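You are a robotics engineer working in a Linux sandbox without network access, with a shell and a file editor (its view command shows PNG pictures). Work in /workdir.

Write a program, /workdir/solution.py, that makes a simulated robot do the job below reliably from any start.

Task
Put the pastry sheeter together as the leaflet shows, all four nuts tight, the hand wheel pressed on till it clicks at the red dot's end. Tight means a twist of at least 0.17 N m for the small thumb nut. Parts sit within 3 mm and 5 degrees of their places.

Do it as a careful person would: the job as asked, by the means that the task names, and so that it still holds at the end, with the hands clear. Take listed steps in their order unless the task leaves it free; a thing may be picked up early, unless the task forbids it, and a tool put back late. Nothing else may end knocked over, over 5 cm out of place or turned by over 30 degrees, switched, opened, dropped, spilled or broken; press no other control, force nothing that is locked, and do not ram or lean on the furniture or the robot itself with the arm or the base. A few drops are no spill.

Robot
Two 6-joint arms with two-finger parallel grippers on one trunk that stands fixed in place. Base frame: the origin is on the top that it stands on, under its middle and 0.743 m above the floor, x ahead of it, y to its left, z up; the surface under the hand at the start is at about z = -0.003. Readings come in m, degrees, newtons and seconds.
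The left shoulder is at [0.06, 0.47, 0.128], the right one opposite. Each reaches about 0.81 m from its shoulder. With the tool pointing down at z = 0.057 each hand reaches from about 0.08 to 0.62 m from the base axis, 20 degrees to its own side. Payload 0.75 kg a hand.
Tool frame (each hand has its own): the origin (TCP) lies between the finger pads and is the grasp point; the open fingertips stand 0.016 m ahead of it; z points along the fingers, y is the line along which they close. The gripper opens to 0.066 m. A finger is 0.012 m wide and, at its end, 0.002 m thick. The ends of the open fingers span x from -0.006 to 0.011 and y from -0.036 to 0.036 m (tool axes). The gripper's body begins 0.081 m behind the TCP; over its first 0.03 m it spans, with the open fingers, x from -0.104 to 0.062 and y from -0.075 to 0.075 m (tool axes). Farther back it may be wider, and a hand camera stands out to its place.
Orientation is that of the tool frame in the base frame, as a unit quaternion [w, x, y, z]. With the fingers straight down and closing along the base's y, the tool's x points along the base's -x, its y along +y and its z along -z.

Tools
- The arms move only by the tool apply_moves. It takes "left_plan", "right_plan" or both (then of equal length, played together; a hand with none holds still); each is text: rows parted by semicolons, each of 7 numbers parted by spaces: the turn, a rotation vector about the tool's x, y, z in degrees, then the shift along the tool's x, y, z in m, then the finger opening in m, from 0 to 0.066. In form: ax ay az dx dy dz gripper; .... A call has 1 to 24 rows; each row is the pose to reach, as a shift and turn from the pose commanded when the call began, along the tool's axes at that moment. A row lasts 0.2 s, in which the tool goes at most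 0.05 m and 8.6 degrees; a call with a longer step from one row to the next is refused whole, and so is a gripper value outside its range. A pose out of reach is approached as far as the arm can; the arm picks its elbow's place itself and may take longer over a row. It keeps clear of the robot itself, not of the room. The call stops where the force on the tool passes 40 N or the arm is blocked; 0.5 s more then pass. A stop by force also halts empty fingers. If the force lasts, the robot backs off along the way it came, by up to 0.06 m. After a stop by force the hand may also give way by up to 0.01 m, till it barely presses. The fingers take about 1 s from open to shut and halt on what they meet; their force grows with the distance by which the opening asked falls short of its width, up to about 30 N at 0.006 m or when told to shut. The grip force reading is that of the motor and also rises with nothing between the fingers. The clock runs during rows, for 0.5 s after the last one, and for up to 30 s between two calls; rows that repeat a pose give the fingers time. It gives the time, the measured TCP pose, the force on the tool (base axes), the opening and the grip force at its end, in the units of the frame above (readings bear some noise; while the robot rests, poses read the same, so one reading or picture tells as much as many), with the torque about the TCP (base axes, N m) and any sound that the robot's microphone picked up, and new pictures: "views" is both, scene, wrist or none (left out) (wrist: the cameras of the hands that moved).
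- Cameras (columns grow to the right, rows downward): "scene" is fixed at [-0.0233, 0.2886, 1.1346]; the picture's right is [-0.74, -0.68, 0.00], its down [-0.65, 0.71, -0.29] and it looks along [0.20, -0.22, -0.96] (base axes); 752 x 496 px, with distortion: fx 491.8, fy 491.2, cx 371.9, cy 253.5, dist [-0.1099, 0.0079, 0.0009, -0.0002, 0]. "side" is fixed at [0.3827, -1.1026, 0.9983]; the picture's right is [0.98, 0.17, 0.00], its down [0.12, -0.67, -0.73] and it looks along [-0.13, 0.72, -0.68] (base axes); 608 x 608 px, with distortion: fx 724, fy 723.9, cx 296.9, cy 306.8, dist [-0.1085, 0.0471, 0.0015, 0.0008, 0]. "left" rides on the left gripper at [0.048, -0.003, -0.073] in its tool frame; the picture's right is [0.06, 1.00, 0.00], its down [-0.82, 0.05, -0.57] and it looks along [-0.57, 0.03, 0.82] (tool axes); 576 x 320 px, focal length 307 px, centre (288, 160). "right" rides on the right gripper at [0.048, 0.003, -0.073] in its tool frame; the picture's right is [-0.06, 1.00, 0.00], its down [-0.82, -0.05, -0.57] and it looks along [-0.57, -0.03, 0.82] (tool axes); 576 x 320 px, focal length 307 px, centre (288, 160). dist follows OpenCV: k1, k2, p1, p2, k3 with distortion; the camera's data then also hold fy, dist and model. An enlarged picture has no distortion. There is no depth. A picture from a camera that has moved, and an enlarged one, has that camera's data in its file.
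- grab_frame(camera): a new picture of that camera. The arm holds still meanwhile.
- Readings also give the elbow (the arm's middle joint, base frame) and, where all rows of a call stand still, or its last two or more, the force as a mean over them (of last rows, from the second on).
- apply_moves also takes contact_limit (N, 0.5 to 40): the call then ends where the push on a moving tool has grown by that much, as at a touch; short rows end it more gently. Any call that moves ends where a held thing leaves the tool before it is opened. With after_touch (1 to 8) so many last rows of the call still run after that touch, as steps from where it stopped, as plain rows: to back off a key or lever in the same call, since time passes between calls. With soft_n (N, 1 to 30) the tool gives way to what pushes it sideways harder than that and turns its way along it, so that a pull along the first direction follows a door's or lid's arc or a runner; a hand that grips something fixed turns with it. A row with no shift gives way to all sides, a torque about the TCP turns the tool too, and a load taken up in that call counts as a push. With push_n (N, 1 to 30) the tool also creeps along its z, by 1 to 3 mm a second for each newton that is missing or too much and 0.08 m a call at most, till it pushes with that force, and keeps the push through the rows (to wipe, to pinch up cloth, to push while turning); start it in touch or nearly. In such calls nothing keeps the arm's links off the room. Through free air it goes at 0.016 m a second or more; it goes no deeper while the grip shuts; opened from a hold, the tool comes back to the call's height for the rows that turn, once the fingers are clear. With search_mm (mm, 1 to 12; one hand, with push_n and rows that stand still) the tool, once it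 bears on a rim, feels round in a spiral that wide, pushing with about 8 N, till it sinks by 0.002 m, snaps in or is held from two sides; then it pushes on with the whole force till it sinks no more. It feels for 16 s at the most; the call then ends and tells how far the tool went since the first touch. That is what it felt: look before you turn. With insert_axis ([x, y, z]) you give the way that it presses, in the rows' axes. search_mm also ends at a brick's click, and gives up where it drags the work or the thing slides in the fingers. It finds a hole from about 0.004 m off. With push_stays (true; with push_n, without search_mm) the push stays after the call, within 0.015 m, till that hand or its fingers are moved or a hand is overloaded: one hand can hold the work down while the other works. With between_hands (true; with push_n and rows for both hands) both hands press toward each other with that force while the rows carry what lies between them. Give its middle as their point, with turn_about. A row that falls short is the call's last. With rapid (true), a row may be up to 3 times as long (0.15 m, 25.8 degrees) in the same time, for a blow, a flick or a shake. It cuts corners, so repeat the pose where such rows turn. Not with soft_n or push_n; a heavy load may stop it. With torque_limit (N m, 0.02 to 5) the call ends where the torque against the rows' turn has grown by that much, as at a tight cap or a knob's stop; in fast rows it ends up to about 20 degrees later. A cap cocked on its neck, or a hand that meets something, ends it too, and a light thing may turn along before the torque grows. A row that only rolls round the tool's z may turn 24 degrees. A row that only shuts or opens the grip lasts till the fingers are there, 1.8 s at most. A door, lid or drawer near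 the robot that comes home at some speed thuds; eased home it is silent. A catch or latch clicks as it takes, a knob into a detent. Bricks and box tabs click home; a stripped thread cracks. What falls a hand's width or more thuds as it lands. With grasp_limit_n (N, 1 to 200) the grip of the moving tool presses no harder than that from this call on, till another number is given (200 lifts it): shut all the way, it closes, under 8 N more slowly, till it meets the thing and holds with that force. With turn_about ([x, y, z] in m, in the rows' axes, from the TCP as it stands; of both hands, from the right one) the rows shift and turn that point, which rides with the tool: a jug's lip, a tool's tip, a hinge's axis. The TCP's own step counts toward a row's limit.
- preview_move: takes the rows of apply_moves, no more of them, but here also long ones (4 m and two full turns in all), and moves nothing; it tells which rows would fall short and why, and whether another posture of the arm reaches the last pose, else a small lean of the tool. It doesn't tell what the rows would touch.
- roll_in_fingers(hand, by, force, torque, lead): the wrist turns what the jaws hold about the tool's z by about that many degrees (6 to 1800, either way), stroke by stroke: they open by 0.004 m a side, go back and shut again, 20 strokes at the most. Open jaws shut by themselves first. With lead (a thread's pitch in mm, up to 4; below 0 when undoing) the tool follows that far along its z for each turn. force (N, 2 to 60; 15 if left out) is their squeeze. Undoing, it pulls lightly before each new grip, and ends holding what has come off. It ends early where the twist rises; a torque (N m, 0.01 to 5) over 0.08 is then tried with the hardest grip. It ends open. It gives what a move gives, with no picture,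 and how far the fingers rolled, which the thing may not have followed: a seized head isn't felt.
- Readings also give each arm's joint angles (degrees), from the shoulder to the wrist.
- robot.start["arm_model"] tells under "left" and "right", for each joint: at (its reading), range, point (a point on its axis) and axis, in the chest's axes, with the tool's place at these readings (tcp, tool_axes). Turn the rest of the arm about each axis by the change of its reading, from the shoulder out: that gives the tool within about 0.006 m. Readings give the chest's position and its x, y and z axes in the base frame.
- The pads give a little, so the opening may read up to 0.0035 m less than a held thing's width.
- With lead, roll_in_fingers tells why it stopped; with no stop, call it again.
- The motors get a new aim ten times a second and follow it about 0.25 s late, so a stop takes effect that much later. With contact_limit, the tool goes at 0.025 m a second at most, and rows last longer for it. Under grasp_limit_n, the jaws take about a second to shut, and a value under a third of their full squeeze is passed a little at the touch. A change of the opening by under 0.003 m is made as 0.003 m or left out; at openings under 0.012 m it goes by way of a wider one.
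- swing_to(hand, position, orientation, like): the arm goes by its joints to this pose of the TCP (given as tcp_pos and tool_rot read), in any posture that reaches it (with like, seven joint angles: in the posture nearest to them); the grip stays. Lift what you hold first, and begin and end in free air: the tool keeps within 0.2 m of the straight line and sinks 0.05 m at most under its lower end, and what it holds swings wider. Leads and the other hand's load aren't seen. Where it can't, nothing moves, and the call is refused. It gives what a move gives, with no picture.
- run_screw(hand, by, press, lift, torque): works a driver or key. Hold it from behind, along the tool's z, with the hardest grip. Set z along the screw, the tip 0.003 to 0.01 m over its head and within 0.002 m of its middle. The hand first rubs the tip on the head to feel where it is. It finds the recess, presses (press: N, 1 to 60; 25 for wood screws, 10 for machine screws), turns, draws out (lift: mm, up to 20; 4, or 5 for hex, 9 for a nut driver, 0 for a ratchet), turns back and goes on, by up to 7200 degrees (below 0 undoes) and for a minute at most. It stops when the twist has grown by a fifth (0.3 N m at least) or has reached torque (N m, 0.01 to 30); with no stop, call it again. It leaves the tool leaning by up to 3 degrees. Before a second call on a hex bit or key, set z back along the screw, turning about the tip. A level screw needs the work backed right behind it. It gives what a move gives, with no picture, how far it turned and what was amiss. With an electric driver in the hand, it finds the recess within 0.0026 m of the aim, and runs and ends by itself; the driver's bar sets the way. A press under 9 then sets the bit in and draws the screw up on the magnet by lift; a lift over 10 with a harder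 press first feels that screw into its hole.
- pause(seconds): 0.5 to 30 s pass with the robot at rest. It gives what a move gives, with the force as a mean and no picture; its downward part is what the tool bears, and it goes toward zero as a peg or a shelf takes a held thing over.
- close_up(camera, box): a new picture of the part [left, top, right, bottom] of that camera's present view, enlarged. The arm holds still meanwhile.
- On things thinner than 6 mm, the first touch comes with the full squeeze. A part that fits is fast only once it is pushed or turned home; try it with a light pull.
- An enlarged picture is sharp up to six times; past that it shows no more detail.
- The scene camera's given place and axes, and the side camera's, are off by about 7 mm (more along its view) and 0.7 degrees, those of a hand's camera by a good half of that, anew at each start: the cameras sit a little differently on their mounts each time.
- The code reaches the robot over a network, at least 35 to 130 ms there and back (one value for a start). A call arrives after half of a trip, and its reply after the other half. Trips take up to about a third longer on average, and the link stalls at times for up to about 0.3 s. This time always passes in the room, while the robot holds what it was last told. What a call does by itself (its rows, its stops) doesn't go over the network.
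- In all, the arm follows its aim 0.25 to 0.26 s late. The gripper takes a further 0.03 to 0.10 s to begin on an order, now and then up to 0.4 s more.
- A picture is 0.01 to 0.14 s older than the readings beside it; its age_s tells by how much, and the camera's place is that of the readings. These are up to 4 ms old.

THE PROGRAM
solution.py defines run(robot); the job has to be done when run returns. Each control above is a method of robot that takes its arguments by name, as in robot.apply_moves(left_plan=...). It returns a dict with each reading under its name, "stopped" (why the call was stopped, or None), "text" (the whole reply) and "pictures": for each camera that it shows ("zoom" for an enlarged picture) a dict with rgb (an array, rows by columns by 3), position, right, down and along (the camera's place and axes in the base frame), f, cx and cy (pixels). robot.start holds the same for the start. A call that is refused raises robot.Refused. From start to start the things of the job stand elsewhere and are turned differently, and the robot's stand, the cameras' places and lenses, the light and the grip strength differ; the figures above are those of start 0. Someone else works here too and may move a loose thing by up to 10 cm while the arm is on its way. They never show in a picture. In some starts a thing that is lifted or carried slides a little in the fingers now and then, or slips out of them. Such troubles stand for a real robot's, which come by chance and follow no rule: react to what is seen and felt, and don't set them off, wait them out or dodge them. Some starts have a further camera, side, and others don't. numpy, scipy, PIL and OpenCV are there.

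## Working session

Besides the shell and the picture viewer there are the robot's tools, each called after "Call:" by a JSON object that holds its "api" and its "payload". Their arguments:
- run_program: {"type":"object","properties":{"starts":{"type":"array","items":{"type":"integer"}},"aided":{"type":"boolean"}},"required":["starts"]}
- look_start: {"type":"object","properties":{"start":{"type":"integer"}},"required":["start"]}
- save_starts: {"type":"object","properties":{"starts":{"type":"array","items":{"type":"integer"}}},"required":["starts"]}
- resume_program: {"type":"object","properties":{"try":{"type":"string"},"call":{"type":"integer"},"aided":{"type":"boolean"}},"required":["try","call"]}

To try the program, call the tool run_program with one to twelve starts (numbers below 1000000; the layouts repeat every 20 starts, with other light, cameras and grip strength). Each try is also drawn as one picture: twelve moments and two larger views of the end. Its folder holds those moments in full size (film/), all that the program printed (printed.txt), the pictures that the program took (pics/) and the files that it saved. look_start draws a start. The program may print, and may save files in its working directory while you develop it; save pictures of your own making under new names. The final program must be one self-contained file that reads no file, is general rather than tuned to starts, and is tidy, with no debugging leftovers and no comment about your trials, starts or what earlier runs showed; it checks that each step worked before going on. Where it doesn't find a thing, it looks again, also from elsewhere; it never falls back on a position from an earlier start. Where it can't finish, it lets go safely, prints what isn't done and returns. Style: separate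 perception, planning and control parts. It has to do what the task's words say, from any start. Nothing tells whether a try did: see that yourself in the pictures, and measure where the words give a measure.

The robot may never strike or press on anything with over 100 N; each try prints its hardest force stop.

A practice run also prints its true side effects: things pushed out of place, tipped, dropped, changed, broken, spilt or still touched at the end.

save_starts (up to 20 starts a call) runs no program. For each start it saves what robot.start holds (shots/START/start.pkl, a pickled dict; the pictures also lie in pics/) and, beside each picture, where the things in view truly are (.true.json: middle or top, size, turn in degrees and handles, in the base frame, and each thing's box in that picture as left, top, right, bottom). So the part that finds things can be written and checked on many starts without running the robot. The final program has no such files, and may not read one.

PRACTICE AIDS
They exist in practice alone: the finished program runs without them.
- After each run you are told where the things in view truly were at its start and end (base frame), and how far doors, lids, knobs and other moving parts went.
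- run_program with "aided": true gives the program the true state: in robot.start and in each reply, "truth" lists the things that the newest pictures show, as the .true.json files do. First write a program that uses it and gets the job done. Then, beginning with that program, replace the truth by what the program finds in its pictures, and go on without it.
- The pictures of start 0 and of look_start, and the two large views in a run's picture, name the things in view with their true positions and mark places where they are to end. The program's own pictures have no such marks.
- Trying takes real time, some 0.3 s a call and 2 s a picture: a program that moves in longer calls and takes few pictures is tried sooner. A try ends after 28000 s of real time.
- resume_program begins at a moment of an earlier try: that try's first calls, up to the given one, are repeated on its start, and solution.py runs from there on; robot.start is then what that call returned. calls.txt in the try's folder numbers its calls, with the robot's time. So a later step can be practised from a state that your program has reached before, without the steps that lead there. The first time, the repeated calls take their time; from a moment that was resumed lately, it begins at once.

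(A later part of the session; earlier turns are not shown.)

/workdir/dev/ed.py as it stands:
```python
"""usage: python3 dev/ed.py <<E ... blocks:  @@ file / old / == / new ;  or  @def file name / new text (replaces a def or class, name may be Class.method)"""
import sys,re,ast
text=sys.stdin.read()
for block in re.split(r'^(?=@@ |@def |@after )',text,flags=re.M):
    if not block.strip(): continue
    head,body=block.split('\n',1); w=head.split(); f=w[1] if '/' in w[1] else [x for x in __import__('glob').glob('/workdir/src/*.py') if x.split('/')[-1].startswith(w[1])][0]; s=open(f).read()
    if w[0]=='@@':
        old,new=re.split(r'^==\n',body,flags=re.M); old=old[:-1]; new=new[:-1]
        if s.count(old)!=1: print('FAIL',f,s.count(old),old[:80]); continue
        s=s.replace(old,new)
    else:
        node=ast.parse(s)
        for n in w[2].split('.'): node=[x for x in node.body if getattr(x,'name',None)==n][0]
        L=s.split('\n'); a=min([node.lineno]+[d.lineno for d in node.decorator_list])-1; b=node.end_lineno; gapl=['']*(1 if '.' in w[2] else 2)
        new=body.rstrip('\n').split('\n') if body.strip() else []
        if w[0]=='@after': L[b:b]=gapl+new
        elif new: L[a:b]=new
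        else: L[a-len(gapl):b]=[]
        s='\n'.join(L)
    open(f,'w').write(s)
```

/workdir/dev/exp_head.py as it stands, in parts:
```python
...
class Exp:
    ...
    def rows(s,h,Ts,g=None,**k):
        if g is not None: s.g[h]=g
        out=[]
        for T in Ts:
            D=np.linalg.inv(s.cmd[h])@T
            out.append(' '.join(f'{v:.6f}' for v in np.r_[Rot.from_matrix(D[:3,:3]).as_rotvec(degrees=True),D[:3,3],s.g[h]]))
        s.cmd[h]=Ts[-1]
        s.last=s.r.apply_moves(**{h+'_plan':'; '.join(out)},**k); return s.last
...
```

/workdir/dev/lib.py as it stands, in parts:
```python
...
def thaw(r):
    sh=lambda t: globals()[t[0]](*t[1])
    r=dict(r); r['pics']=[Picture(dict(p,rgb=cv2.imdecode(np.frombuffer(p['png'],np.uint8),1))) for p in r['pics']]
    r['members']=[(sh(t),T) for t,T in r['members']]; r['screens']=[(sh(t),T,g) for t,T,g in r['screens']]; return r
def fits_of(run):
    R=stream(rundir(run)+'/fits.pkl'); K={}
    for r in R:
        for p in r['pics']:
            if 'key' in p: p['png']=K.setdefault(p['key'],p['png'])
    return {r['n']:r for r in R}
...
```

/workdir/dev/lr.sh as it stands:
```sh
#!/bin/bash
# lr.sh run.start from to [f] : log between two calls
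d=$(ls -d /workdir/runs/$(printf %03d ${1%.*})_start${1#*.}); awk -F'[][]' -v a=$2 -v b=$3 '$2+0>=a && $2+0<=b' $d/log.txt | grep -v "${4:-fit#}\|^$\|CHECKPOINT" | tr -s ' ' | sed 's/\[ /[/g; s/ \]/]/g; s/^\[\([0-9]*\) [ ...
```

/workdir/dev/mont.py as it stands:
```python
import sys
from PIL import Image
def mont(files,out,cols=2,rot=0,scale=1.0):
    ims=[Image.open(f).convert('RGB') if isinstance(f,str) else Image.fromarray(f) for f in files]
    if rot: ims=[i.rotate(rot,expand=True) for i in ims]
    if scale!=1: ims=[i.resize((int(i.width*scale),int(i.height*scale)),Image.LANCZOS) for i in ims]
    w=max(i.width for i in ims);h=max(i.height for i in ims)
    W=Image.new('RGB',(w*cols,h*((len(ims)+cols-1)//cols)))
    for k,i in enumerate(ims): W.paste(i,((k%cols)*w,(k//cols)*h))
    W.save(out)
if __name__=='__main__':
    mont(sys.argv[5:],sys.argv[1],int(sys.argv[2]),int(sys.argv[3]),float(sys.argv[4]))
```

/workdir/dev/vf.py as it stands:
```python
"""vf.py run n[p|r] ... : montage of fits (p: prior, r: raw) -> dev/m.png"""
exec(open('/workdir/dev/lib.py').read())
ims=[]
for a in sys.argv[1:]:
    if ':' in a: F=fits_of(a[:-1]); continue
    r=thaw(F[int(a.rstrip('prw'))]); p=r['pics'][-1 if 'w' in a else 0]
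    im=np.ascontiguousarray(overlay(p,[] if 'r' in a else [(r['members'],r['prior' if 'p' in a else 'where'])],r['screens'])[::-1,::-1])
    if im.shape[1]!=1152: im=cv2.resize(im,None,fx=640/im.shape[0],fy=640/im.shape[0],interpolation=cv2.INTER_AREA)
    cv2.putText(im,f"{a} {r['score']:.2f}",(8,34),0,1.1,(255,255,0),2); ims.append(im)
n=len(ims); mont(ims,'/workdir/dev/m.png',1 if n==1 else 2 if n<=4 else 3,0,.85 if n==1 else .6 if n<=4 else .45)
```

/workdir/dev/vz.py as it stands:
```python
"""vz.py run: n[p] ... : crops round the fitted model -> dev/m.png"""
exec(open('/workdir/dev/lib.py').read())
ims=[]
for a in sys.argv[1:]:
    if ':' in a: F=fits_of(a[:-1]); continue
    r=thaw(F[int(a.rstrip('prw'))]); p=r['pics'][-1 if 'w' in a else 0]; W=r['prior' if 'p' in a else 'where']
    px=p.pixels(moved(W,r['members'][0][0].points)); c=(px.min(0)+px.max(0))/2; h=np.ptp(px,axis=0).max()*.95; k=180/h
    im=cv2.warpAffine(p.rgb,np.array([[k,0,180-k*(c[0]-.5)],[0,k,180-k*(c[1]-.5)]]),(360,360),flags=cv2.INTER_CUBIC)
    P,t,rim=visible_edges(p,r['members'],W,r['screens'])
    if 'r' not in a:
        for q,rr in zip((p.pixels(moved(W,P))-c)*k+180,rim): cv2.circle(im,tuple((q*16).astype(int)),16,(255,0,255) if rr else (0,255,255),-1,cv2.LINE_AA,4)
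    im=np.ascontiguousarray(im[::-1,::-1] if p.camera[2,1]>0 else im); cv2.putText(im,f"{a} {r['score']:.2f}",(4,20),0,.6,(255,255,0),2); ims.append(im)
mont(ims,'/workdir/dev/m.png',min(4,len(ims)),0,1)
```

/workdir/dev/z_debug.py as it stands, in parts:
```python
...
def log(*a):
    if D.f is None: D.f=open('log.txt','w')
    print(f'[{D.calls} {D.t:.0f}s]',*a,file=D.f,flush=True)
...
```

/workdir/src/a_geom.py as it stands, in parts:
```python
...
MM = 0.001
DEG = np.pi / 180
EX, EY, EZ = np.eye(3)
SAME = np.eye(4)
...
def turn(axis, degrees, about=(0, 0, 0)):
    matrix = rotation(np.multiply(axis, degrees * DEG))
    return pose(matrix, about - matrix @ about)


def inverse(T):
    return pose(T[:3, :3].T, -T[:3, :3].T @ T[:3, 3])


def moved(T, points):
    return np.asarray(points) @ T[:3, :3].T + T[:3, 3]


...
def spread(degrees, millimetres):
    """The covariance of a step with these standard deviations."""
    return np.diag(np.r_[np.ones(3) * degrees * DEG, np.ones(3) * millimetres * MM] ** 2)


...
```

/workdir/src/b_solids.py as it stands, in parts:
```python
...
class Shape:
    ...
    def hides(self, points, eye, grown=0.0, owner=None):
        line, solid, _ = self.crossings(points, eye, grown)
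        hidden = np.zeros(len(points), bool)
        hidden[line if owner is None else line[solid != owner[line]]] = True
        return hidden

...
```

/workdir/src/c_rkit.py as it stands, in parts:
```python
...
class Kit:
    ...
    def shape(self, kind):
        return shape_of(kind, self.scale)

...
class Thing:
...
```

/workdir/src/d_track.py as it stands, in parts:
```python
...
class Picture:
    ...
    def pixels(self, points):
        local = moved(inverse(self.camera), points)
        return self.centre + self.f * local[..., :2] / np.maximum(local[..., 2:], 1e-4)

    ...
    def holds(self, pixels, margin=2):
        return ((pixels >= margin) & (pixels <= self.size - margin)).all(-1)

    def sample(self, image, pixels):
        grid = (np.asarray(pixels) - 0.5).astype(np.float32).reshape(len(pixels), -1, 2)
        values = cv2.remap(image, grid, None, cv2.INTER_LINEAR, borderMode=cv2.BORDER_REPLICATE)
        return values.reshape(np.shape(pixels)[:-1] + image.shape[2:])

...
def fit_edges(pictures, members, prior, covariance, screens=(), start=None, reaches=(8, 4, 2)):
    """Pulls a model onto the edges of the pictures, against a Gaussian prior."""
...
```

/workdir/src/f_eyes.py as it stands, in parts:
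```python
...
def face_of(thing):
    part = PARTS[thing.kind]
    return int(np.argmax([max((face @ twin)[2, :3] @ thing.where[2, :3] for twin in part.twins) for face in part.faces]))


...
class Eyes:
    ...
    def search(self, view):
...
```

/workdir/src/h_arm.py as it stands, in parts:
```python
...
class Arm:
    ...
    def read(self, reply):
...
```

View /workdir/dev/m2.png

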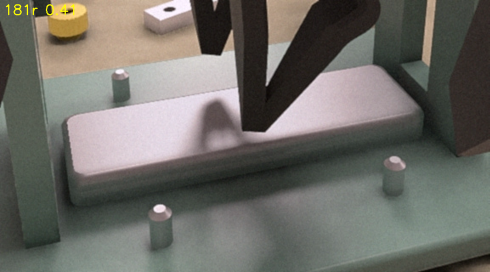

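View /workdir/dev/m.png

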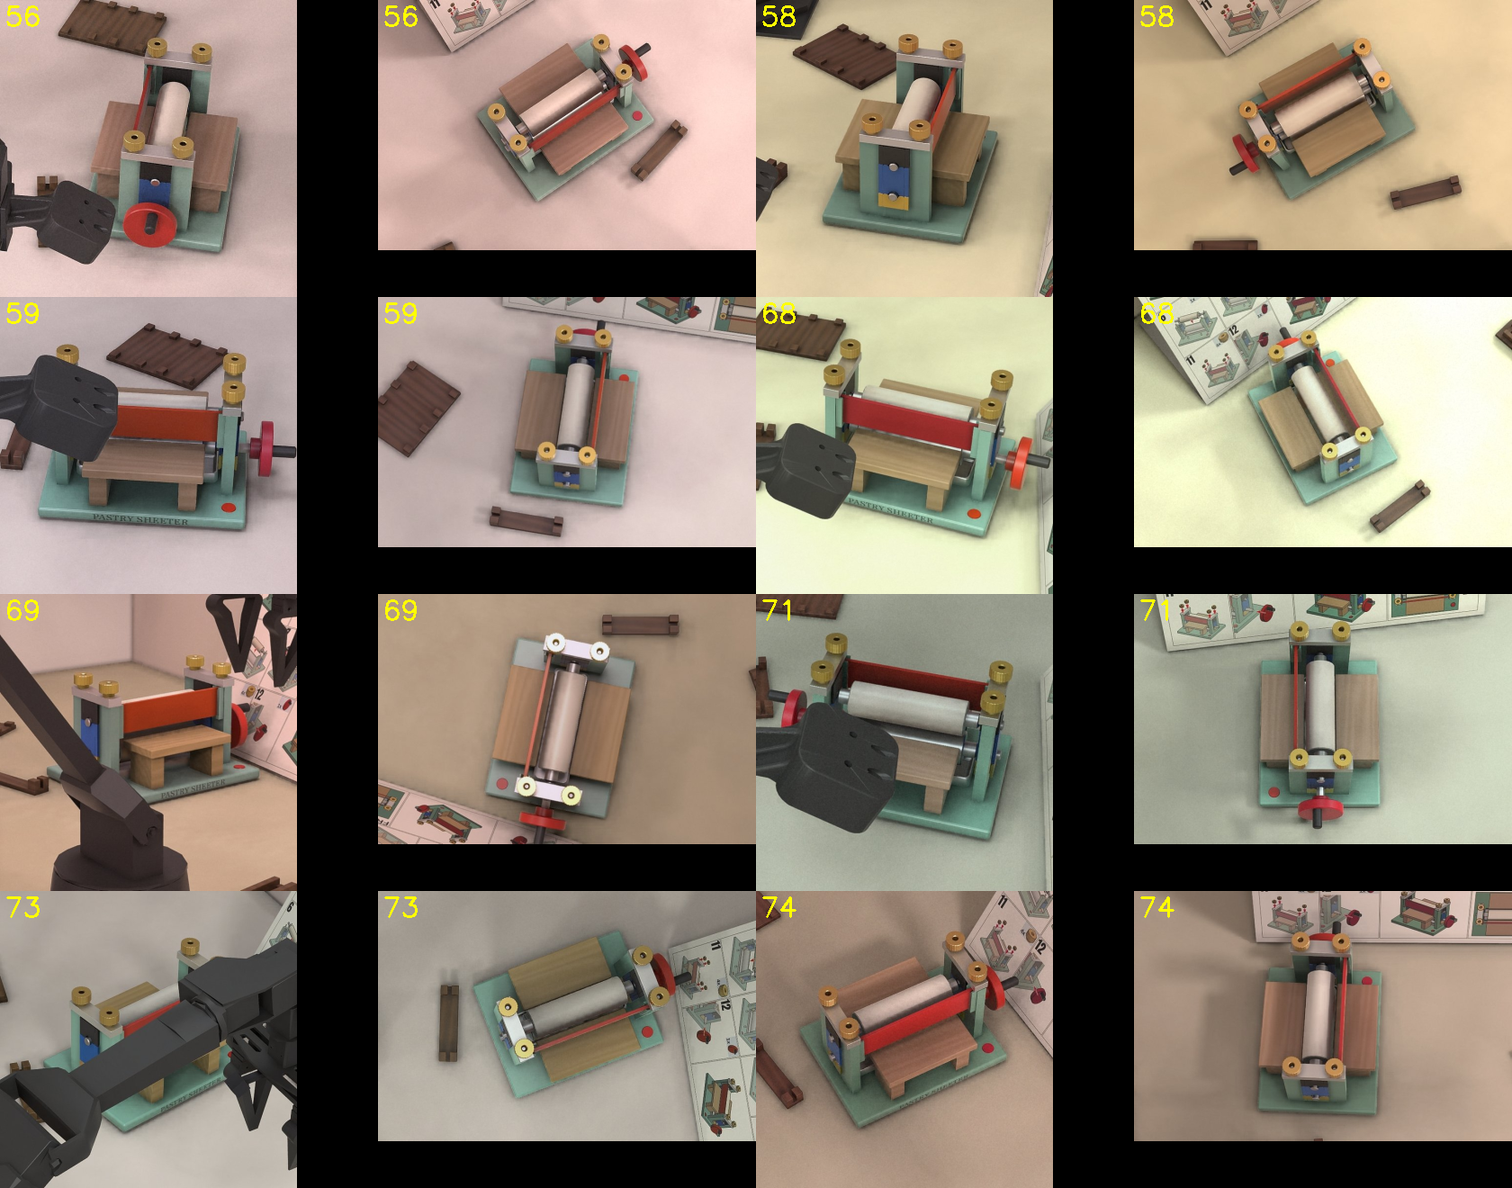

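```bash
cd /workdir; grep -n "def fits_of" -A22 dev/lib.py | cut -c1-170; cat > dev/t43.py <<'E'
exec(open('/workdir/dev/lib.py').read())
merit=lambda f:.75*f.score+.25*f.closure+.2*np.log(f.count+1)
import collections; R=collections.defaultdict(list)
for run in sys.argv[1:]:
    r_,s_=run.split('.'); L=open(f'/workdir/runs/{int(r_):03d}_start{s_}/log.txt').read().split('\n'); F=fits_of(run); cur=None
    for l in L:
        if 'PLAN pick up' in l: cur=[]
        elif cur is not None and (m:=re.search(r'fit#(\d+) (pan|brass bearing|black bearing|nut)',l)): cur.append(int(m[1]))
        elif cur is not None and ('PICKED' in l or 'SETBACK' in l):
            d=[]
            for n in cur[:-1][:3]:
                r=thaw(F[n]); sh=r['members'][0][0]
                a,b=[fit_edges(r['pics'],r['members'],r['where']@T,spread(.7,.7),r['screens'],reaches=(4,2)) for T in (SAME,turn(EX,180,sh.middle))]
                d.append(merit(a)-merit(b))
            if d: R[F[cur[0]]['members'][0][0][1][0]].append((round(min(np.cumsum(d)),2),f'{s_}#{cur[0]}',np.round(d,2)))
            cur=None
for k,v in R.items():
    v.sort(key=lambda x:x[0]); print(k,len(v),'median',v[len(v)//2][0]); [print('   ',*x) for x in v[:7]]
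E
python3 dev/t43.py 55.56 55.57 55.58 55.59 55.68 55.69 55.71 55.72 55.73 55.74 54.46 54.47 54.48 54.49 54.50 54.53 54.55 54.60
```

```text
84:def fits_of(run):
85-    R=stream(rundir(run)+'/fits.pkl'); K={}
86-    for r in R:
87-        for p in r['pics']:
88-            if 'key' in p: p['png']=K.setdefault(p['key'],p['png'])
89-    return {r['n']:r for r in R}
90-def world_from(s,w):
91-    th=lambda t:t and Thing(t[0],shape_of(*t[1][1]),t[2],t[3])
92-    w.outward,w.extent=s.get('walls') or (np.array([s['leaflet'][2][:3,0],EY,-EY]),np.array([s['leaflet'][2][:3,0]@s['leaflet'][2][:3,3]+.195,.56,.6])); w.level=s['lev
93-    for n in ('loose','stands','seated'): setattr(w,n,[th(t) for t in s[n]])
94-    return w
pan 28 median 0.08
    -0.09 69#142 [-0.04 -0.05  0.02]
    -0.06 57#127 [-0.   -0.04 -0.02]
    -0.04 68#129 [-0.04  0.25  0.24]
    -0.03 49#124 [-0.03  0.19  0.19]
    -0.03 49#135 [-0.03  0.01 -0.01]
    -0.0 49#112 [-0.    0.07  0.21]
    0.01 48#119 [0.01 0.19 0.08]
brass bearing 49 median 0.13
    0.02 59#170 [0.02 0.06 0.06]
    0.08 56#238 [0.08 0.1  0.13]
    0.08 69#256 [0.08 0.09 0.07]
    0.08 72#175 [0.08 0.09 0.09]
    0.08 50#203 [0.08 0.07 0.06]
    0.09 56#156 [0.09 0.08 0.09]
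    0.09 57#273 [0.09 0.09 0.08]
black bearing 42 median 0.05
    -0.03 60#648 [-0.02 -0.01  0.02]
    -0.01 56#563 [-0.01 -0.    0.04]
    -0.01 58#546 [-0.01  0.01  0.06]
    -0.01 72#600 [-0.    0.   -0.01]
    -0.01 53#560 [-0.01  0.03  0.09]
    -0.0 74#611 [-0.    0.02  0.07]
    0.01 59#553 [ 0.01 -0.    0.02]
nut 84 median 0.1
    -0.16 59#1074 [-0.01 -0.07 -0.08]
    -0.12 59#1026 [-0.06 -0.05 -0.01]
    -0.03 68#1307 [-0.03  0.07  0.14]
    -0.03 73#1094 [-0.03  0.02  0.35]
    -0.01 60#954 [-0.01  0.    0.02]
    -0.0 60#1046 [-0.    0.01  0.02]
    0.02 58#941 [0.02 0.04 0.23]
```

```bash
cd /workdir; sed -n '/^class EdgeMatches/,/^def fit_edges/p' src/d_track.py | head -75; sed -n '/^def worth_of/,/^$/p' src/d_track.py; cat > dev/t44.py <<'E'
exec(open('/workdir/dev/lib.py').read())
out=[]
for run in sys.argv[1:]:
    r_,s_=run.split('.'); L=open(f'/workdir/runs/{int(r_):03d}_start{s_}/log.txt').read().split('\n'); F=fits_of(run); stage='ident'; best={}
    for l in L:
        if 'PLAN pick up' in l: stage='sight'
        elif 'PICKED' in l: stage='hold'
        elif 'SETBACK' in l: stage='ident'
        elif (m:=re.search(r'^\[(\d+).*fit#(\d+) pan s=([\d.]+)',l)):
            n=int(m[2]); key=F[n]['pics'][0]['key']
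            if key not in best or float(m[3])>best[key][0]: best[key]=(float(m[3]),n,stage)
    for sc,n,stage in best.values():
        r=thaw(F[n]); sh=r['members'][0][0]; p=r['pics'][0]
        if sc<.4: continue
        if stage=='hold': stage='own' if np.linalg.norm(p.camera[:3,3])<.1 else 'side'
        Ts=[r['where']@T for T in (SAME,turn(EX,180,sh.middle))]; Ts.sort(key=lambda T:-moved(inverse(T),p.camera[:3,3])[2])
        a,b=[fit_edges(r['pics'],r['members'],T,spread(.7,.7),r['screens'],reaches=(4,2)) for T in Ts]
        out.append((stage,f'{s_}#{n}',(a.score*a.count-b.score*b.count)/(a.count-b.count+1e-3),.75*(a.score-b.score)+.25*(a.closure-b.closure)+.2*np.log(a.count/b.count)))
for st in ('ident','sight','own','side'):
    v=sorted([o for o in out if o[0]==st],key=lambda o:o[2]); print(st,len(v),np.quantile([o[2] for o in v],(.1,.5,.9)),np.quantile([o[3] for o in v],(0,.1,.5,.9)),' '.join(f'{o[1]}:{o[2]:.2f}' for o in v[:12]))
E
python3 dev/t44.py 55.56 55.57 55.58 55.59 55.68 55.69 55.71 55.72 55.73 55.74 54.46 54.47 54.48 54.49 54.50 54.53 54.55 54.60
```

```text
class EdgeMatches(Drawing):
    """For each point of a drawing, the edges of the picture that lie near it."""
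    CHOICES = 4

    def __init__(self, picture, members, where, screens, reach):
        super().__init__(picture, members, where, screens)
        self.offsets = self.clarity = np.zeros((0, self.CHOICES))
        if len(self.points):
            self._search(int(reach) + 2)

    def _search(self, reach):
        across = np.arange(-reach - 1, reach + 2)[None, :, None, None] * self.normals[:, None, None]
        tangents = (self.normals[:, ::-1] * (1, -1))[:, None, None]
        grid = self.pixels[:, None, None] + across + np.arange(-2, 3)[:, None] * tangents
        tones = self.picture.sample(self.picture.tones, grid)
        profile = tones.mean(2)
        slope = np.linalg.norm(profile[:, 2:] - profile[:, :-2], axis=2) / 2
        sideways = np.linalg.norm(tones[:, 1:-1, 3:].sum(2) - tones[:, 1:-1, :2].sum(2), axis=2) / 6
        before, here, after = slope[:, :-2], slope[:, 1:-1], slope[:, 2:]
        strongest = cv2.dilate(slope, np.ones((1, 7), np.uint8))[:, 1:-1]
        peak = (here > before) & (here >= after) & (here > 0.3 * strongest)
        peak &= here > 2 * sideways[:, 1:-1]
        floor = max(1.5, 2.5 * np.quantile(slope, 0.3))
        clarity = peak * here ** 2 / (here ** 2 + floor ** 2) * np.sqrt(here / (strongest + 1e-6))
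        offsets = np.arange(1 - reach, reach) + 0.5 * (after - before) / np.maximum(
            2 * here - before - after, 1e-6)
        best = np.argsort(-clarity, axis=1)[:, :self.CHOICES]
        self.clarity = np.take_along_axis(clarity, best, 1)
        self.offsets = np.where(self.clarity > 0, np.take_along_axis(offsets, best, 1), 99)

    def residuals(self, where, tolerance):
        """Each point's distance from its likeliest edge, the trust in that edge, and
        how the distance changes with a step of the pose."""
        gone, slopes = self.shifts(where)
        misses = self.offsets - gone[:, None]
        trust = self.clarity * np.exp(-0.5 * (misses / tolerance) ** 2)
        choice = np.arange(len(gone)), trust.argmax(1)
        return misses[choice], trust[choice], slopes

    def closure(self, where):
        """Cuts the outline into sectors, in which a long thing's ends count as much as its
        sides, and tells how well the weaker half of them agrees with the picture."""
        pixels, trust = self.pixels[self.rim], self.residuals(where, 2.0)[1][self.rim]
        if len(trust) < 12:
            return 0.0
        rounded = np.linalg.svd(pixels - pixels.mean(0), full_matrices=False)[0]
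        sectors = np.round(heading((rounded / (np.ptp(rounded, axis=0) + 1e-9)).T) / 45) % 8
        means = sorted(trust[sectors == sector].mean() for sector in set(sectors))
        return np.mean(means[:(len(means) + 1) // 2])


@dataclass(eq=False)
class Fit:
    where: np.ndarray
    covariance: np.ndarray  # in the pose's own axes
    score: float            # how well the edges agree, from 0 to 1
    closure: float          # the same for the weaker half of the outline
    count: int
    strain: float           # standard deviations from the prior


def fit_edges(pictures, members, prior, covariance, screens=(), start=None, reaches=(8, 4, 2)):
def worth_of(normals, rim):
    """Silhouettes count more than inner edges, and rare directions more than common ones."""
    alike = np.abs(normals @ normals.T) > 0.9
    worth = np.where(rim, 1.0, 0.5) / np.sqrt(alike.sum(1) + 3)
    return (worth * 0.75 * len(worth) / (worth.sum() + 1e-9)).astype(np.float32)

ident 35 [0.24 0.38 0.56] [-0.09 -0.03  0.06  0.17] 57#55:0.02 59#48:0.21 50#50:0.23 59#51:0.24 49#119:0.24 69#112:0.24 72#56:0.25 73#49:0.26 68#45:0.28 53#49:0.29 69#49:0.30 73#46:0.31
sight 187 [0.33 0.46 0.56] [-0.11 -0.01  0.14  0.3 ] 69#118:0.22 69#117:0.24 69#123:0.25 69#124:0.26 69#122:0.26 69#126:0.28 69#125:0.29 69#131:0.29 69#121:0.30 69#142:0.30 69#143:0.31 69#120:0.31
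own 137 [0.37 0.46 0.53] [-0.12 -0.03  0.11  0.27] 56#143:0.27 69#159:0.29 56#150:0.29 69#132:0.29 69#148:0.32 69#152:0.32 47#158:0.33 47#147:0.33 59#164:0.34 69#141:0.35 69#140:0.35 47#141:0.36
side 135 [0.26 0.38 0.52] [-0.19 -0.12 -0.01  0.14] 69#155:0.06 56#145:0.17 46#143:0.19 69#160:0.21 69#163:0.21 57#154:0.21 55#175:0.22 60#170:0.22 55#181:0.23 57#173:0.24 57#167:0.24 58#139:0.25
```

```bash
cd /workdir; python3 - <<'E'
s=open('dev/t44.py').read()
a=s.index("        out.append(")
s=s[:a]+'''        k=r['members'][0][0].high[0]/.074; T=b.where; eye=moved(inverse(T),p.camera[:3,3]); el=np.degrees(np.arctan2(abs(eye[2]),abs(eye[1])))
        g=np.array([[(x,y,0) for y in np.arange(-18.5,18.6,.5)] for x in np.arange(-60,61,4)])*MM*k
        P=moved(T,g.reshape(-1,3)); ok=p.holds(p.pixels(P))
        for s2,T2,gr in r['screens']: ok&=~s2.hides(moved(inverse(T2),P),moved(inverse(T2),p.camera[:3,3]),gr)
        v=np.log(p.sample(p.tones,p.pixels(P).reshape(*g.shape[:2],2))[...,0]+10); v[~ok.reshape(v.shape)]=np.nan
        d=np.nanmedian(v[:,4:]-2*v[:,2:-2]+v[:,:-4],0)
        out.append((stage,f'{s_}#{n}',np.nanmax(np.abs(d)),0))
'''+s[s.index("for st in ("):].replace('v[:12]','v[:14]').replace(':.2f}',':.3f}')
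open('dev/t45.py','w').write(s)
E
python3 -W ignore dev/t45.py 55.56 55.57 55.58 55.59 55.68 55.69 55.71 55.72 55.73 55.74 54.46 54.47 54.48 54.49 54.50 54.53 54.55 54.60 51.36 51.37 51.38 51.39 51.41 51.42 51.43 51.44 51.45; grep -n "PICKED pan\|SEATED pan" -B1 runs/055_start69/log.txt | grep -o "fit#[0-9]*" | tr '\n' ' '
```

```text
ident 52 [0.07 0.25 0.39] [0. 0. 0. 0.] 39#134:0.001 57#55:0.010 73#46:0.056 72#59:0.064 44#46:0.064 53#49:0.070 50#47:0.074 72#56:0.074 57#61:0.077 36#51:0.080 57#58:0.086 50#50:0.086 59#48:0.087 39#144:0.088
sight 256 [0.06 0.13 0.49] [0. 0. 0. 0.] 69#142:0.019 69#147:0.023 73#125:0.024 69#143:0.024 69#145:0.027 69#144:0.028 69#146:0.030 53#111:0.040 73#118:0.041 57#128:0.043 57#127:0.044 72#132:0.045 57#129:0.046 73#117:0.047
own 199 [0.06 0.19 0.44] [0. 0. 0. 0.] 45#141:0.004 45#136:0.005 45#131:0.009 45#130:0.011 45#148:0.015 69#152:0.016 69#177:0.018 69#141:0.020 69#140:0.020 69#148:0.022 69#171:0.022 69#159:0.024 69#165:0.029 72#139:0.036
side 200 [0.02 0.14 0.35] [0. 0. 0. 0.] 69#155:0.004 69#160:0.004 45#126:0.007 69#178:0.007 45#138:0.007 45#140:0.008 45#129:0.009 45#127:0.009 69#180:0.009 45#128:0.010 45#158:0.010 69#163:0.010 45#152:0.010 39#169:0.011
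fit#131 fit#140 fit#147 fit#181 
```

```bash
cd /workdir; dev/lr.sh 51.45 40 290 | grep "pan\|SETB" | cut -c1-120; python3 dev/vf.py 51.45: 126r 131r 141r 158r 55.57: 55 58 55.73: 125 46 51.39: 169
```

```text
105 IDENT pan [548 328] face 1 [534 324] T[-5.3 -11.1 -0 .8]
152 PLAN pick up: pan left lean 15 drop 0 span 0 at [.53 .32 .01] 1.5s
168 PICKED pan w=42.1/42.8 off [-0 -.9 -.5 -.1 .7 2.8]
168 PLAN take over: pan right lean 41 drop 0 span 0 at [.25 .01 .14] 1.6s
189 PICKED pan w=42.1/42.8 off [.1 -.1 -0 -.1 .5 4.7]
189 PLAN take over: pan left lean 41 drop 0 span 0 at [.25 -0 .14] 1.1s
206 PICKED pan w=42.1/42.8 off [0 -.8 -.4 -.2 -0 .1]
206 PLAN seat: pan left lean 0 drop 0 span 0 at [0 0 .01] .1s
231 SEATED pan [-.1 .8 -.4 1.1 .1 -1] s=.30 ok=1 T[-1 -.2 -.1 1]
232 PLAN pick up: brass bearing right lean 0 drop 0 span 0 at [.04 -.21 0] 1.0s
247 PLAN seat: brass bearing right lean 0 drop 1 span 0 at [.08 0 .03] .1s
286 PLAN pick up: brass bearing left lean 15 drop 0 span 0 at [.47 .04 0] .4s
```

View /workdir/dev/m.png

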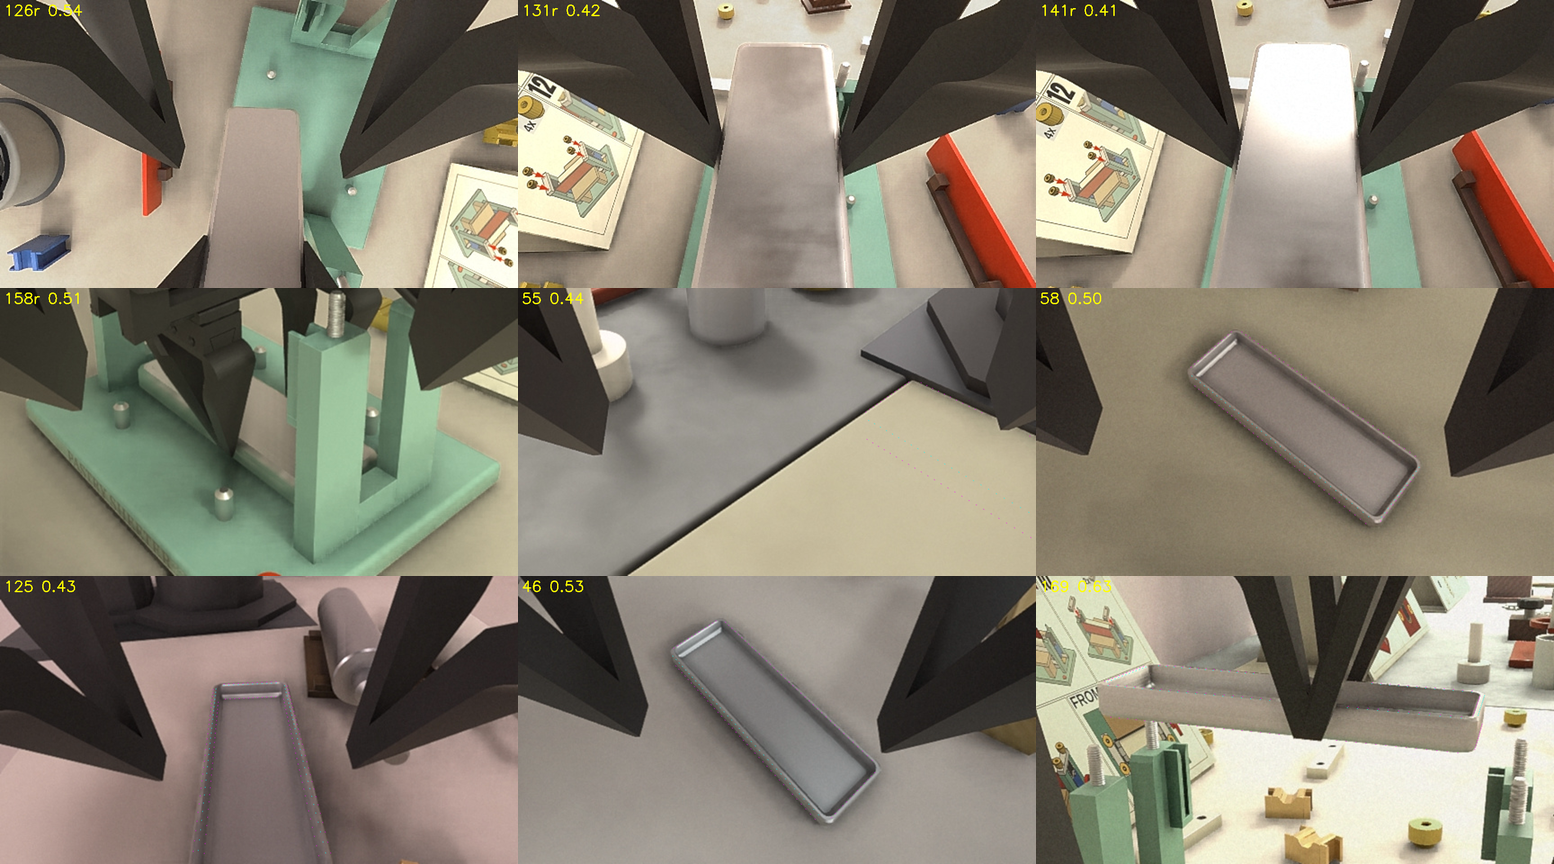

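```bash
cd /workdir; python3 - <<'E'
s=open('dev/t44.py').read()
a=s.index("        Ts=[")
s=s[:a]+'''        T=r['where']
        if stage not in('ident','sight'): continue
        th=Thing('pan',sh,T)
        if abs(T[2,2])<.9: continue
        out.append((stage,f'{s_}#{n}',creases(p,th),0))
'''+s[s.index("for st in ("):].replace('v[:12]','v[:14]').replace(':.2f}',':.3f}').replace(",'own','side'","")
open('dev/t45.py','w').write(s)
E
python3 dev/ed.py <<'E'
@after f_eyes tell_rollers_apart
def creases(picture, thing):
    """How strongly any line shows within a flat thing's upper side, along it or across it."""
    xs, ys = (np.arange(5 * MM - half, half - 5 * MM, 0.5 * MM) for half in thing.shape.high[:2])
    points = thing.top + xs[:, None, None] * thing.where[:3, 0] + ys[:, None] * thing.where[:3, 1]
    shades = np.log(picture.sample(picture.tones, picture.pixels(points))[..., 0] + 10)
    return max(np.abs(np.median(rows[4:] - 2 * rows[2:-2] + rows[:-4], 1)).max() for rows in (shades, shades.T))
E
python3 -W ignore dev/t45.py 55.56 55.57 55.58 55.59 55.68 55.69 55.71 55.72 55.73 55.74 54.46 54.47 54.48 54.49 54.50 54.53 54.55 54.60 51.36 51.37 51.38 51.39 51.41 51.42 51.43 51.44 51.45; grep -o "IDENT .* face [1-9].*" runs/05[145]*/log.txt | sed 's/runs.0//; s/_start/./; s/.log.txt:IDENT//; s/\[[^]]*\] face/face/' | tr -s ' '
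```

```text
ident 52 [0.14 0.29 0.49] [0. 0. 0. 0.] 57#55:0.005 50#47:0.083 49#119:0.088 39#134:0.094 36#51:0.131 53#49:0.141 50#50:0.145 57#61:0.150 45#52:0.187 44#46:0.195 73#46:0.204 72#59:0.211 43#53:0.233 69#46:0.237
sight 255 [0.02 0.2  0.4 ] [0. 0. 0. 0.] 48#124:0.005 48#133:0.007 73#121:0.007 56#119:0.009 73#129:0.009 53#116:0.009 50#160:0.009 58#112:0.010 49#141:0.011 43#118:0.011 46#114:0.012 68#135:0.013 59#135:0.013 37#111:0.013
51.36 guard face 1 [211. -74.] T[ 3.2 -2.1 1.6 0.2]
51.36 wheel face 8 [ 239. -383.] 
51.37 guard face 1 [201. 66.] T[-0.8 -0.3 2. -0.3]
51.37 wheel face 8 [ 188. -389.] 
51.37 nut face 1 [156. -40.] T[199.1 38.3 -2.8 17.9]
51.38 guard face 1 [191. 18.] T[ 1.2 -0.3 -0.2 0.5]
51.38 wheel face 8 [ 227. -296.] 
51.39 guard face 1 [225. 23.] T[-1.3 -1.4 -0.4 0.1]
51.39 wheel face 8 [ 143. -308.] 
51.40 pan face 1 [358. 252.] T[ 2. -0.3 -0.1 0.5]
51.40 guard face 1 [134. -24.] T[ 1.1 0.1 1.4 -0.5]
51.40 wheel face 8 [ 161. -280.] 
51.41 guard face 1 [189. -33.] T[-1.1 -1.9 -0.1 -0.5]
51.41 wheel face 8 [ 139. -331.] 
51.41 blue block face 1 [ 250. -210.] T[-3.4 -2.6 0.5 0.4]
51.42 guard face 1 [120. 52.] T[ 0.8 -0.7 -0.5 0.9]
51.42 wheel face 8 [ 189. -354.] 
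51.43 guard face 1 [200. 87.] T[1.4 2.8 0.6 0.2]
51.43 wheel face 8 [ 233. -297.] 
51.44 guard face 1 [124. 4.] T[-0.1 0.1 0. -0.4]
51.44 wheel face 8 [ 247. -382.] 
51.44 blue block face 1 [211. -46.] T[ 0.8 2. -0.4 0.1]
51.44 nut face 2 [ 637. -351.] T[ 26.4 234. 0.1 -12.7]
51.45 pan face 1 [534. 324.] T[ -5.3 -11.1 -0. 0.8]
51.45 guard face 1 [153. 27.] T[ 0.5 -1.9 1.8 0.7]
51.45 wheel face 8 [ 185. -313.] 
54.46 guard face 1 [174. 56.] T[-0.5 1.1 1. 0.7]
54.46 wheel face 8 [ 221. -346.] 
54.46 board face 3 [423. 321.] T[-1.1 -1.9 -0.3 0. ]
54.47 guard face 1 [149. 44.] T[-0.6 -1.3 -0.9 0.7]
54.47 wheel face 8 [ 244. -258.] 
54.48 guard face 1 [179. -40.] T[-1.4 6.7 -0.2 -0.7]
54.48 wheel face 8 [ 270. -395.] 
54.48 nut face 2 [ 516. -353.] T[-173.5 104.4 0.6 -15.7]
54.49 guard face 1 [177. 50.] T[-1.2 -1.7 0.3 0.4]
54.49 wheel face 8 [ 255. -448.] 
54.50 guard face 1 [146. -10.] T[ 1.5 -1.9 2.4 0.8]
54.50 board face 3 [469. 236.] T[-1.6 -3.3 -0. -0.3]
54.50 nut face 3 [ 266. -341.] T[ 16.3 -96.1 -2.3 24.6]
54.50 nut face 2 [ 450. -312.] T[ 53.2 -279.2 0.4 -30.8]
54.50 nut face 2 [206. 77.] T[ 7.7 95.1 132.4 44.9]
54.50 wheel face 8 [ 218. -418.] 
54.51 guard face 1 [166. 84.] T[ 2.1 -2.1 -0.7 -0.2]
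54.51 wheel face 8 [ 213. -375.] 
54.52 guard face 1 [212. 27.] T[-0. 0.2 -0. 0.8]
54.52 wheel face 8 [ 217. -409.] 
54.53 guard face 1 [166. -10.] T[-0.9 0.8 -0.2 -0.2]
54.53 wheel face 8 [ 242. -415.] 
54.54 guard face 1 [227. 80.] T[-3.4 4. 0.4 0.3]
54.54 wheel face 8 [ 326. -274.] 
54.55 guard face 1 [186. 43.] T[ 4. 0.3 -1.4 0.1]
54.55 wheel face 8 [ 193. -361.] 
54.60 guard face 1 [133. -22.] T[-0.1 -0.7 0.7 -0.3]
54.60 wheel face 8 [ 160. -280.] 
55.56 guard face 1 [208. -77.] T[0.4 0.9 1.8 0.3]
55.56 wheel face 8 [ 239. -389.] 
55.57 guard face 1 [201. 67.] T[ 0.4 -2. 1.1 -0.3]
55.57 wheel face 8 [ 185. -386.] 
55.58 guard face 1 [189. 18.] T[ 1.1 -0.9 -0.4 0.4]
55.58 wheel face 8 [ 226. -286.] 
55.59 guard face 1 [226. 21.] T[-1.4 0.8 -0.2 -0.4]
55.59 wheel face 8 [ 142. -308.] 
55.68 guard face 1 [183. -38.] T[-1.7 0.9 1.9 -0.4]
55.68 wheel face 8 [ 273. -394.] 
55.68 board face 1 [392. 104.] T[ 2. 0.1 0.2 -0.6]
55.69 guard face 1 [177. 51.] T[-1.8 -2.2 -0. 0.6]
55.69 wheel face 8 [ 254. -447.] 
55.69 pan face 1 [364. 498.] T[-5.8 -4.6 -0. 0.6]
55.71 guard face 1 [166. 84.] T[ 2.4 -1.9 0.7 -0.5]
55.71 wheel face 8 [ 212. -374.] 
55.72 guard face 1 [214. 30.] T[2.1 0.3 1.2 0.7]
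55.72 wheel face 8 [ 217. -410.] 
55.72 board face 1 [410. 148.] T[-6.2 -3.7 6.7 -2.2]
55.73 guard face 1 [166. -10.] T[-1.6 1.7 1. -0.4]
55.73 wheel face 8 [ 241. -413.] 
55.74 guard face 1 [226. 80.] T[-2. 2.7 0. 0.4]
55.74 wheel face 8 [ 326. -274.] 
```

```bash
cd /workdir; python3 dev/ed.py <<'E'
@after f_eyes propped_up
def upside_down(thing):
    return replace(thing, where=thing.where @ turn(EX, 180, thing.shape.middle))
@@ f_eyes
            if is_plain or ayes > 1:
                return [best]
==
            if is_plain or ayes > 1:
                is_mistaken = best.kind == "pan" and shows_hollow(close, best) != (face_of(best) == 0)
                return [upside_down(best) if is_mistaken else best]
@def f_eyes creases
def shows_hollow(picture, pan):
    """The pan has the same outline either way up, but only its inside shows creases."""
    xs, ys = (np.arange(5 * MM - half, half - 5 * MM, 0.5 * MM) for half in pan.shape.high[:2])
    points = pan.top + xs[:, None, None] * pan.where[:3, 0] + ys[:, None] * pan.where[:3, 1]
    shades = np.log(picture.sample(picture.tones, picture.pixels(points))[..., 0] + 10)
    return any(np.abs(np.median(rows[4:] - 2 * rows[2:-2] + rows[:-4], 1)).max() > 0.055 for rows in (shades, shades.T))
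E
cat > dev/t46.py <<'E'
exec(open('/workdir/dev/lib.py').read())
merit=lambda f:.75*f.score+.25*f.closure+.2*np.log(f.count+1)
import collections; R=collections.defaultdict(list)
for run in sys.argv[1:]:
    r_,s_=run.split('.'); L=open(f'/workdir/runs/{int(r_):03d}_start{s_}/log.txt').read().split('\n'); F=fits_of(run); cur=[]
    for l in L:
        if (m:=re.search(r'fit#(\d+) (brass bearing|black bearing|nut) s=([\d.]+)/([\d.]+) n=(\d+)',l)): cur.append((.75*float(m[3])+.25*float(m[4])+.2*np.log(int(m[5])+1),int(m[1])))
        elif 'fit#' not in l and ' > ' not in l:
            if cur and (m:=re.search(r'IDENT (brass bearing|black bearing|nut).*face (\d)',l)) and int(m[2]) in (0,2 if m[1]=='nut' else 3):
                keys={}
                for me,n in sorted(cur): keys[F[n]['pics'][0]['key']]=n
                d=[]
                for n in sorted(keys.values()):
                    r=thaw(F[n]); sh=r['members'][0][0]; T=r['where']
                    if abs(T[2,2])<.9: continue
                    Ts=sorted([T,T@turn(EX,180,sh.middle)],key=lambda T:-T[2,2])
                    a,b=[fit_edges(r['pics'],r['members'],T,spread(.7,1.5),r['screens'],reaches=(6,3,2)) for T in Ts]; d.append(merit(a)-merit(b))
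                if d: R[m[1]].append((round(sum(d),2),f'{s_}#{n} f{m[2]}',np.round(d,2)))
            cur=[]
for k,v in R.items():
    v.sort(key=lambda x:x[0]); print(k,len(v),'median',v[len(v)//2][0]); print('   ',' | '.join(f'{b} {c}' for a,b,c in v[:8]))
E
python3 dev/t46.py 55.56 55.57 55.58 55.59 55.68 55.69 55.71 55.72 55.73 55.74 54.46 54.47 54.48 54.49 54.50 54.53 54.55 54.60 51.44 51.37; grep "IDENT nut" runs/054_start48/log.txt | cut -c1-70
```

```text
nut 93 median 0.39
    44#927 f2 [-0.42 -0.37] | 50#1268 f2 [-0.4  -0.07] | 50#1110 f2 [-0.03 -0.05] | 59#79 f0 [-0.02 -0.03] | 56#80 f0 [0.02] | 56#65 f0 [0.04] | 46#58 f0 [0.04] | 46#702 f0 [0.04]
brass bearing 44 median 0.19
    50#106 f0 [0.09] | 46#87 f0 [0.1] | 73#97 f0 [0.11] | 49#91 f0 [0.11] | 53#94 f0 [0.11] | 59#96 f0 [0.12] | 68#106 f0 [0.12] | 53#89 f0 [0.12]
black bearing 41 median 0.15
    68#121 f0 [0.07] | 47#99 f0 [0.08] | 48#101 f0 [0.08] | 50#116 f0 [0.08] | 47#90 f0 [0.09] | 73#105 f0 [0.1] | 74#99 f0 [0.1] | 60#116 f0 [0.1]
[121 203s]  IDENT nut [ 405. -350.] face 0 [ 410. -345.] T[-68.4 120.5
[124 206s]  IDENT nut [ 372. -214.] face 0 [ 377. -210.] T[ -4.9  -2.7
[127 210s]  IDENT nut [ 465. -380.] face 0 [ 469. -374.] T[-132.9  135
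[136 222s]  IDENT nut [ 513. -355.] face 2 [ 516. -353.] T[-173.5  104
[348 654s]  IDENT nut [ 405. -350.] face 0 [ 410. -349.] T[-69.1 124.4
[423 810s]  IDENT nut [ 465. -380.] face 0 [ 470. -374.] T[-133.2  135
```

```bash
cd /workdir; dev/lr.sh 54.48 128 136 xxx | cut -c1-60; python3 dev/vz.py 54.48: $(dev/lr.sh 54.48 128 136 xxx | grep -o "fit#[0-9]*" | sed -n '1p;$p' | sed 's/fit#//; s/$/r/') 54.50: 1110r 1268r 55.59: 79r 55.56: 80r
```

```text
130 fit#76 nut s=.64/.78 n=94 st=.5 [.24 -.08 1.96 -.15 -.14
130 fit#77 nut s=.28/.27 n=105 st=.4 [-.22 -1.9 0 .33 .05 .1
130 fit#78 nut s=.30/.32 n=123 st=.9 [-.06 -.09 4.89 -.31 .3
130 fit#79 nut s=.47/.68 n=87 st=.6 [-.44 .17 .47 -.19 -0 .7
130 fit#80 nut s=.63/.76 n=93 st=1.2 [.23 -.05 -1.2 3.17 5.9
133 fit#81 nut s=.65/.77 n=87 st=.4 [.24 -.13 .01 -.06 -.12 
133 fit#82 nut s=.29/.23 n=99 st=1.3 [-.16 -8.94 -0 1.66 -.1
133 fit#83 nut s=.31/.38 n=118 st=1.0 [-.06 .04 -4.72 -.05 .
133 fit#84 nut s=.51/.68 n=87 st=1.8 [-7.78 .15 8.16 -.13 -1
133 fit#85 nut s=.66/.76 n=88 st=1.4 [.23 -.14 -.05 -.01 8.3
136 fit#86 nut s=.62/.63 n=94 st=3.5 [.2 -.06 -2.71 2.76 -6.
136 fit#87 nut s=.22/.06 n=74 st=.8 [.05 -.66 0 .36 -.08 1.6
136 fit#88 nut s=.46/.49 n=124 st=5.2 [-.1 .05 -.64 3.12 9.0
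136 fit#89 nut s=.28/.27 n=104 st=3.3 [-.54 .1 .56 4.76 .35 
136 fit#90 nut s=.63/.66 n=93 st=3.5 [.16 -.08 -2.28 2.67 -6
136 IDENT nut [513 -355] face 2 [516 -353] T[-173.5 104.4 .6
```

View /workdir/dev/m.png

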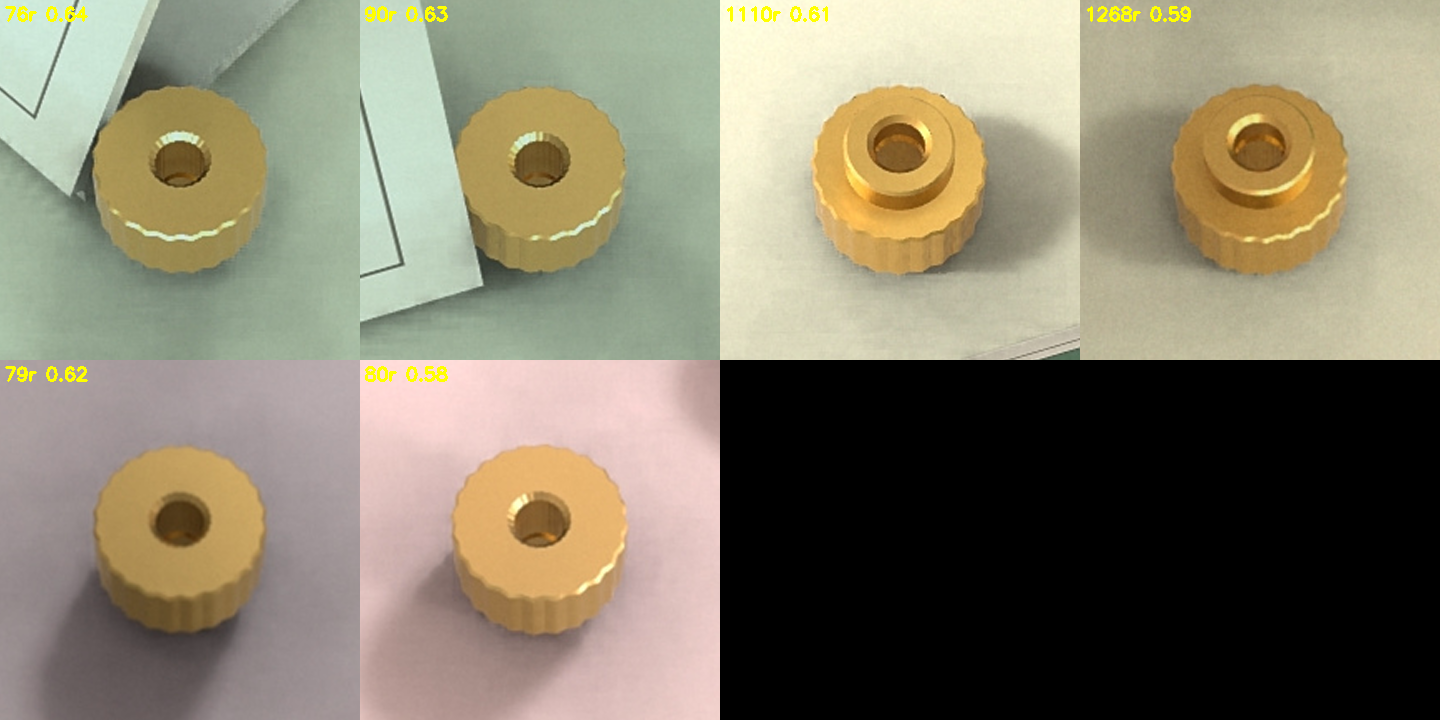

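```bash
cd /workdir; python3 dev/ed.py <<'E'
@after f_eyes shows_hollow
def shows_collar(picture, nut):
    """The face that a nut's knurled body turns upward is blank round the hole, unless it has the collar."""
    ring = np.linspace(0.5, 0.85, 9)[:, None] * np.exp(1j * DEG * np.arange(0, 360, 6)) * nut.shape.high[0]
    height = nut.shape.high[2] * (0.25 if face_of(nut) else 1)
    points = moved(nut.where, np.dstack([ring.real, ring.imag, np.full(ring.shape, height)]))
    shades = np.log(picture.sample(picture.tones, picture.pixels(points))[..., 0] + 10)
    return np.quantile(np.ptp(shades, axis=0), 0.7)
E
python3 - <<'E'
s=open('dev/t46.py').read()
s=s.replace("(brass bearing|black bearing|nut)","(nut)")
a=s.index("                    Ts=sorted"); b=s.index("                if d: R")
s=s[:a]+"                    d.append(shows_collar(r['pics'][0],Thing('nut',sh,T)))\n"+s[b:].replace("round(sum(d),2)","-max(d)").replace("v[:8]","v[:12]")
open('dev/t47.py','w').write(s)
E
python3 dev/t47.py 55.56 55.57 55.58 55.59 55.68 55.69 55.71 55.72 55.73 55.74 54.46 54.47 54.48 54.49 54.50 54.53 54.55 54.60 51.44 51.37 51.36 51.38 51.39 51.41 51.42 51.43 51.45
```

```text
nut 122 median -0.024971819
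    50#1268 f2 [0.34 0.4 ] | 50#1110 f2 [0.34 0.4 ] | 44#1129 f0 [0.29 0.32] | 44#927 f2 [0.29 0.25] | 58#69 f0 [0.05] | 55#102 f0 [0.03 0.04] | 53#80 f0 [0.04] | 58#60 f0 [0.04] | 36#77 f0 [0.04] | 48#90 f2 [0.02 0.04 0.02] | 36#69 f0 [0.04] | 72#93 f0 [0.04]
```

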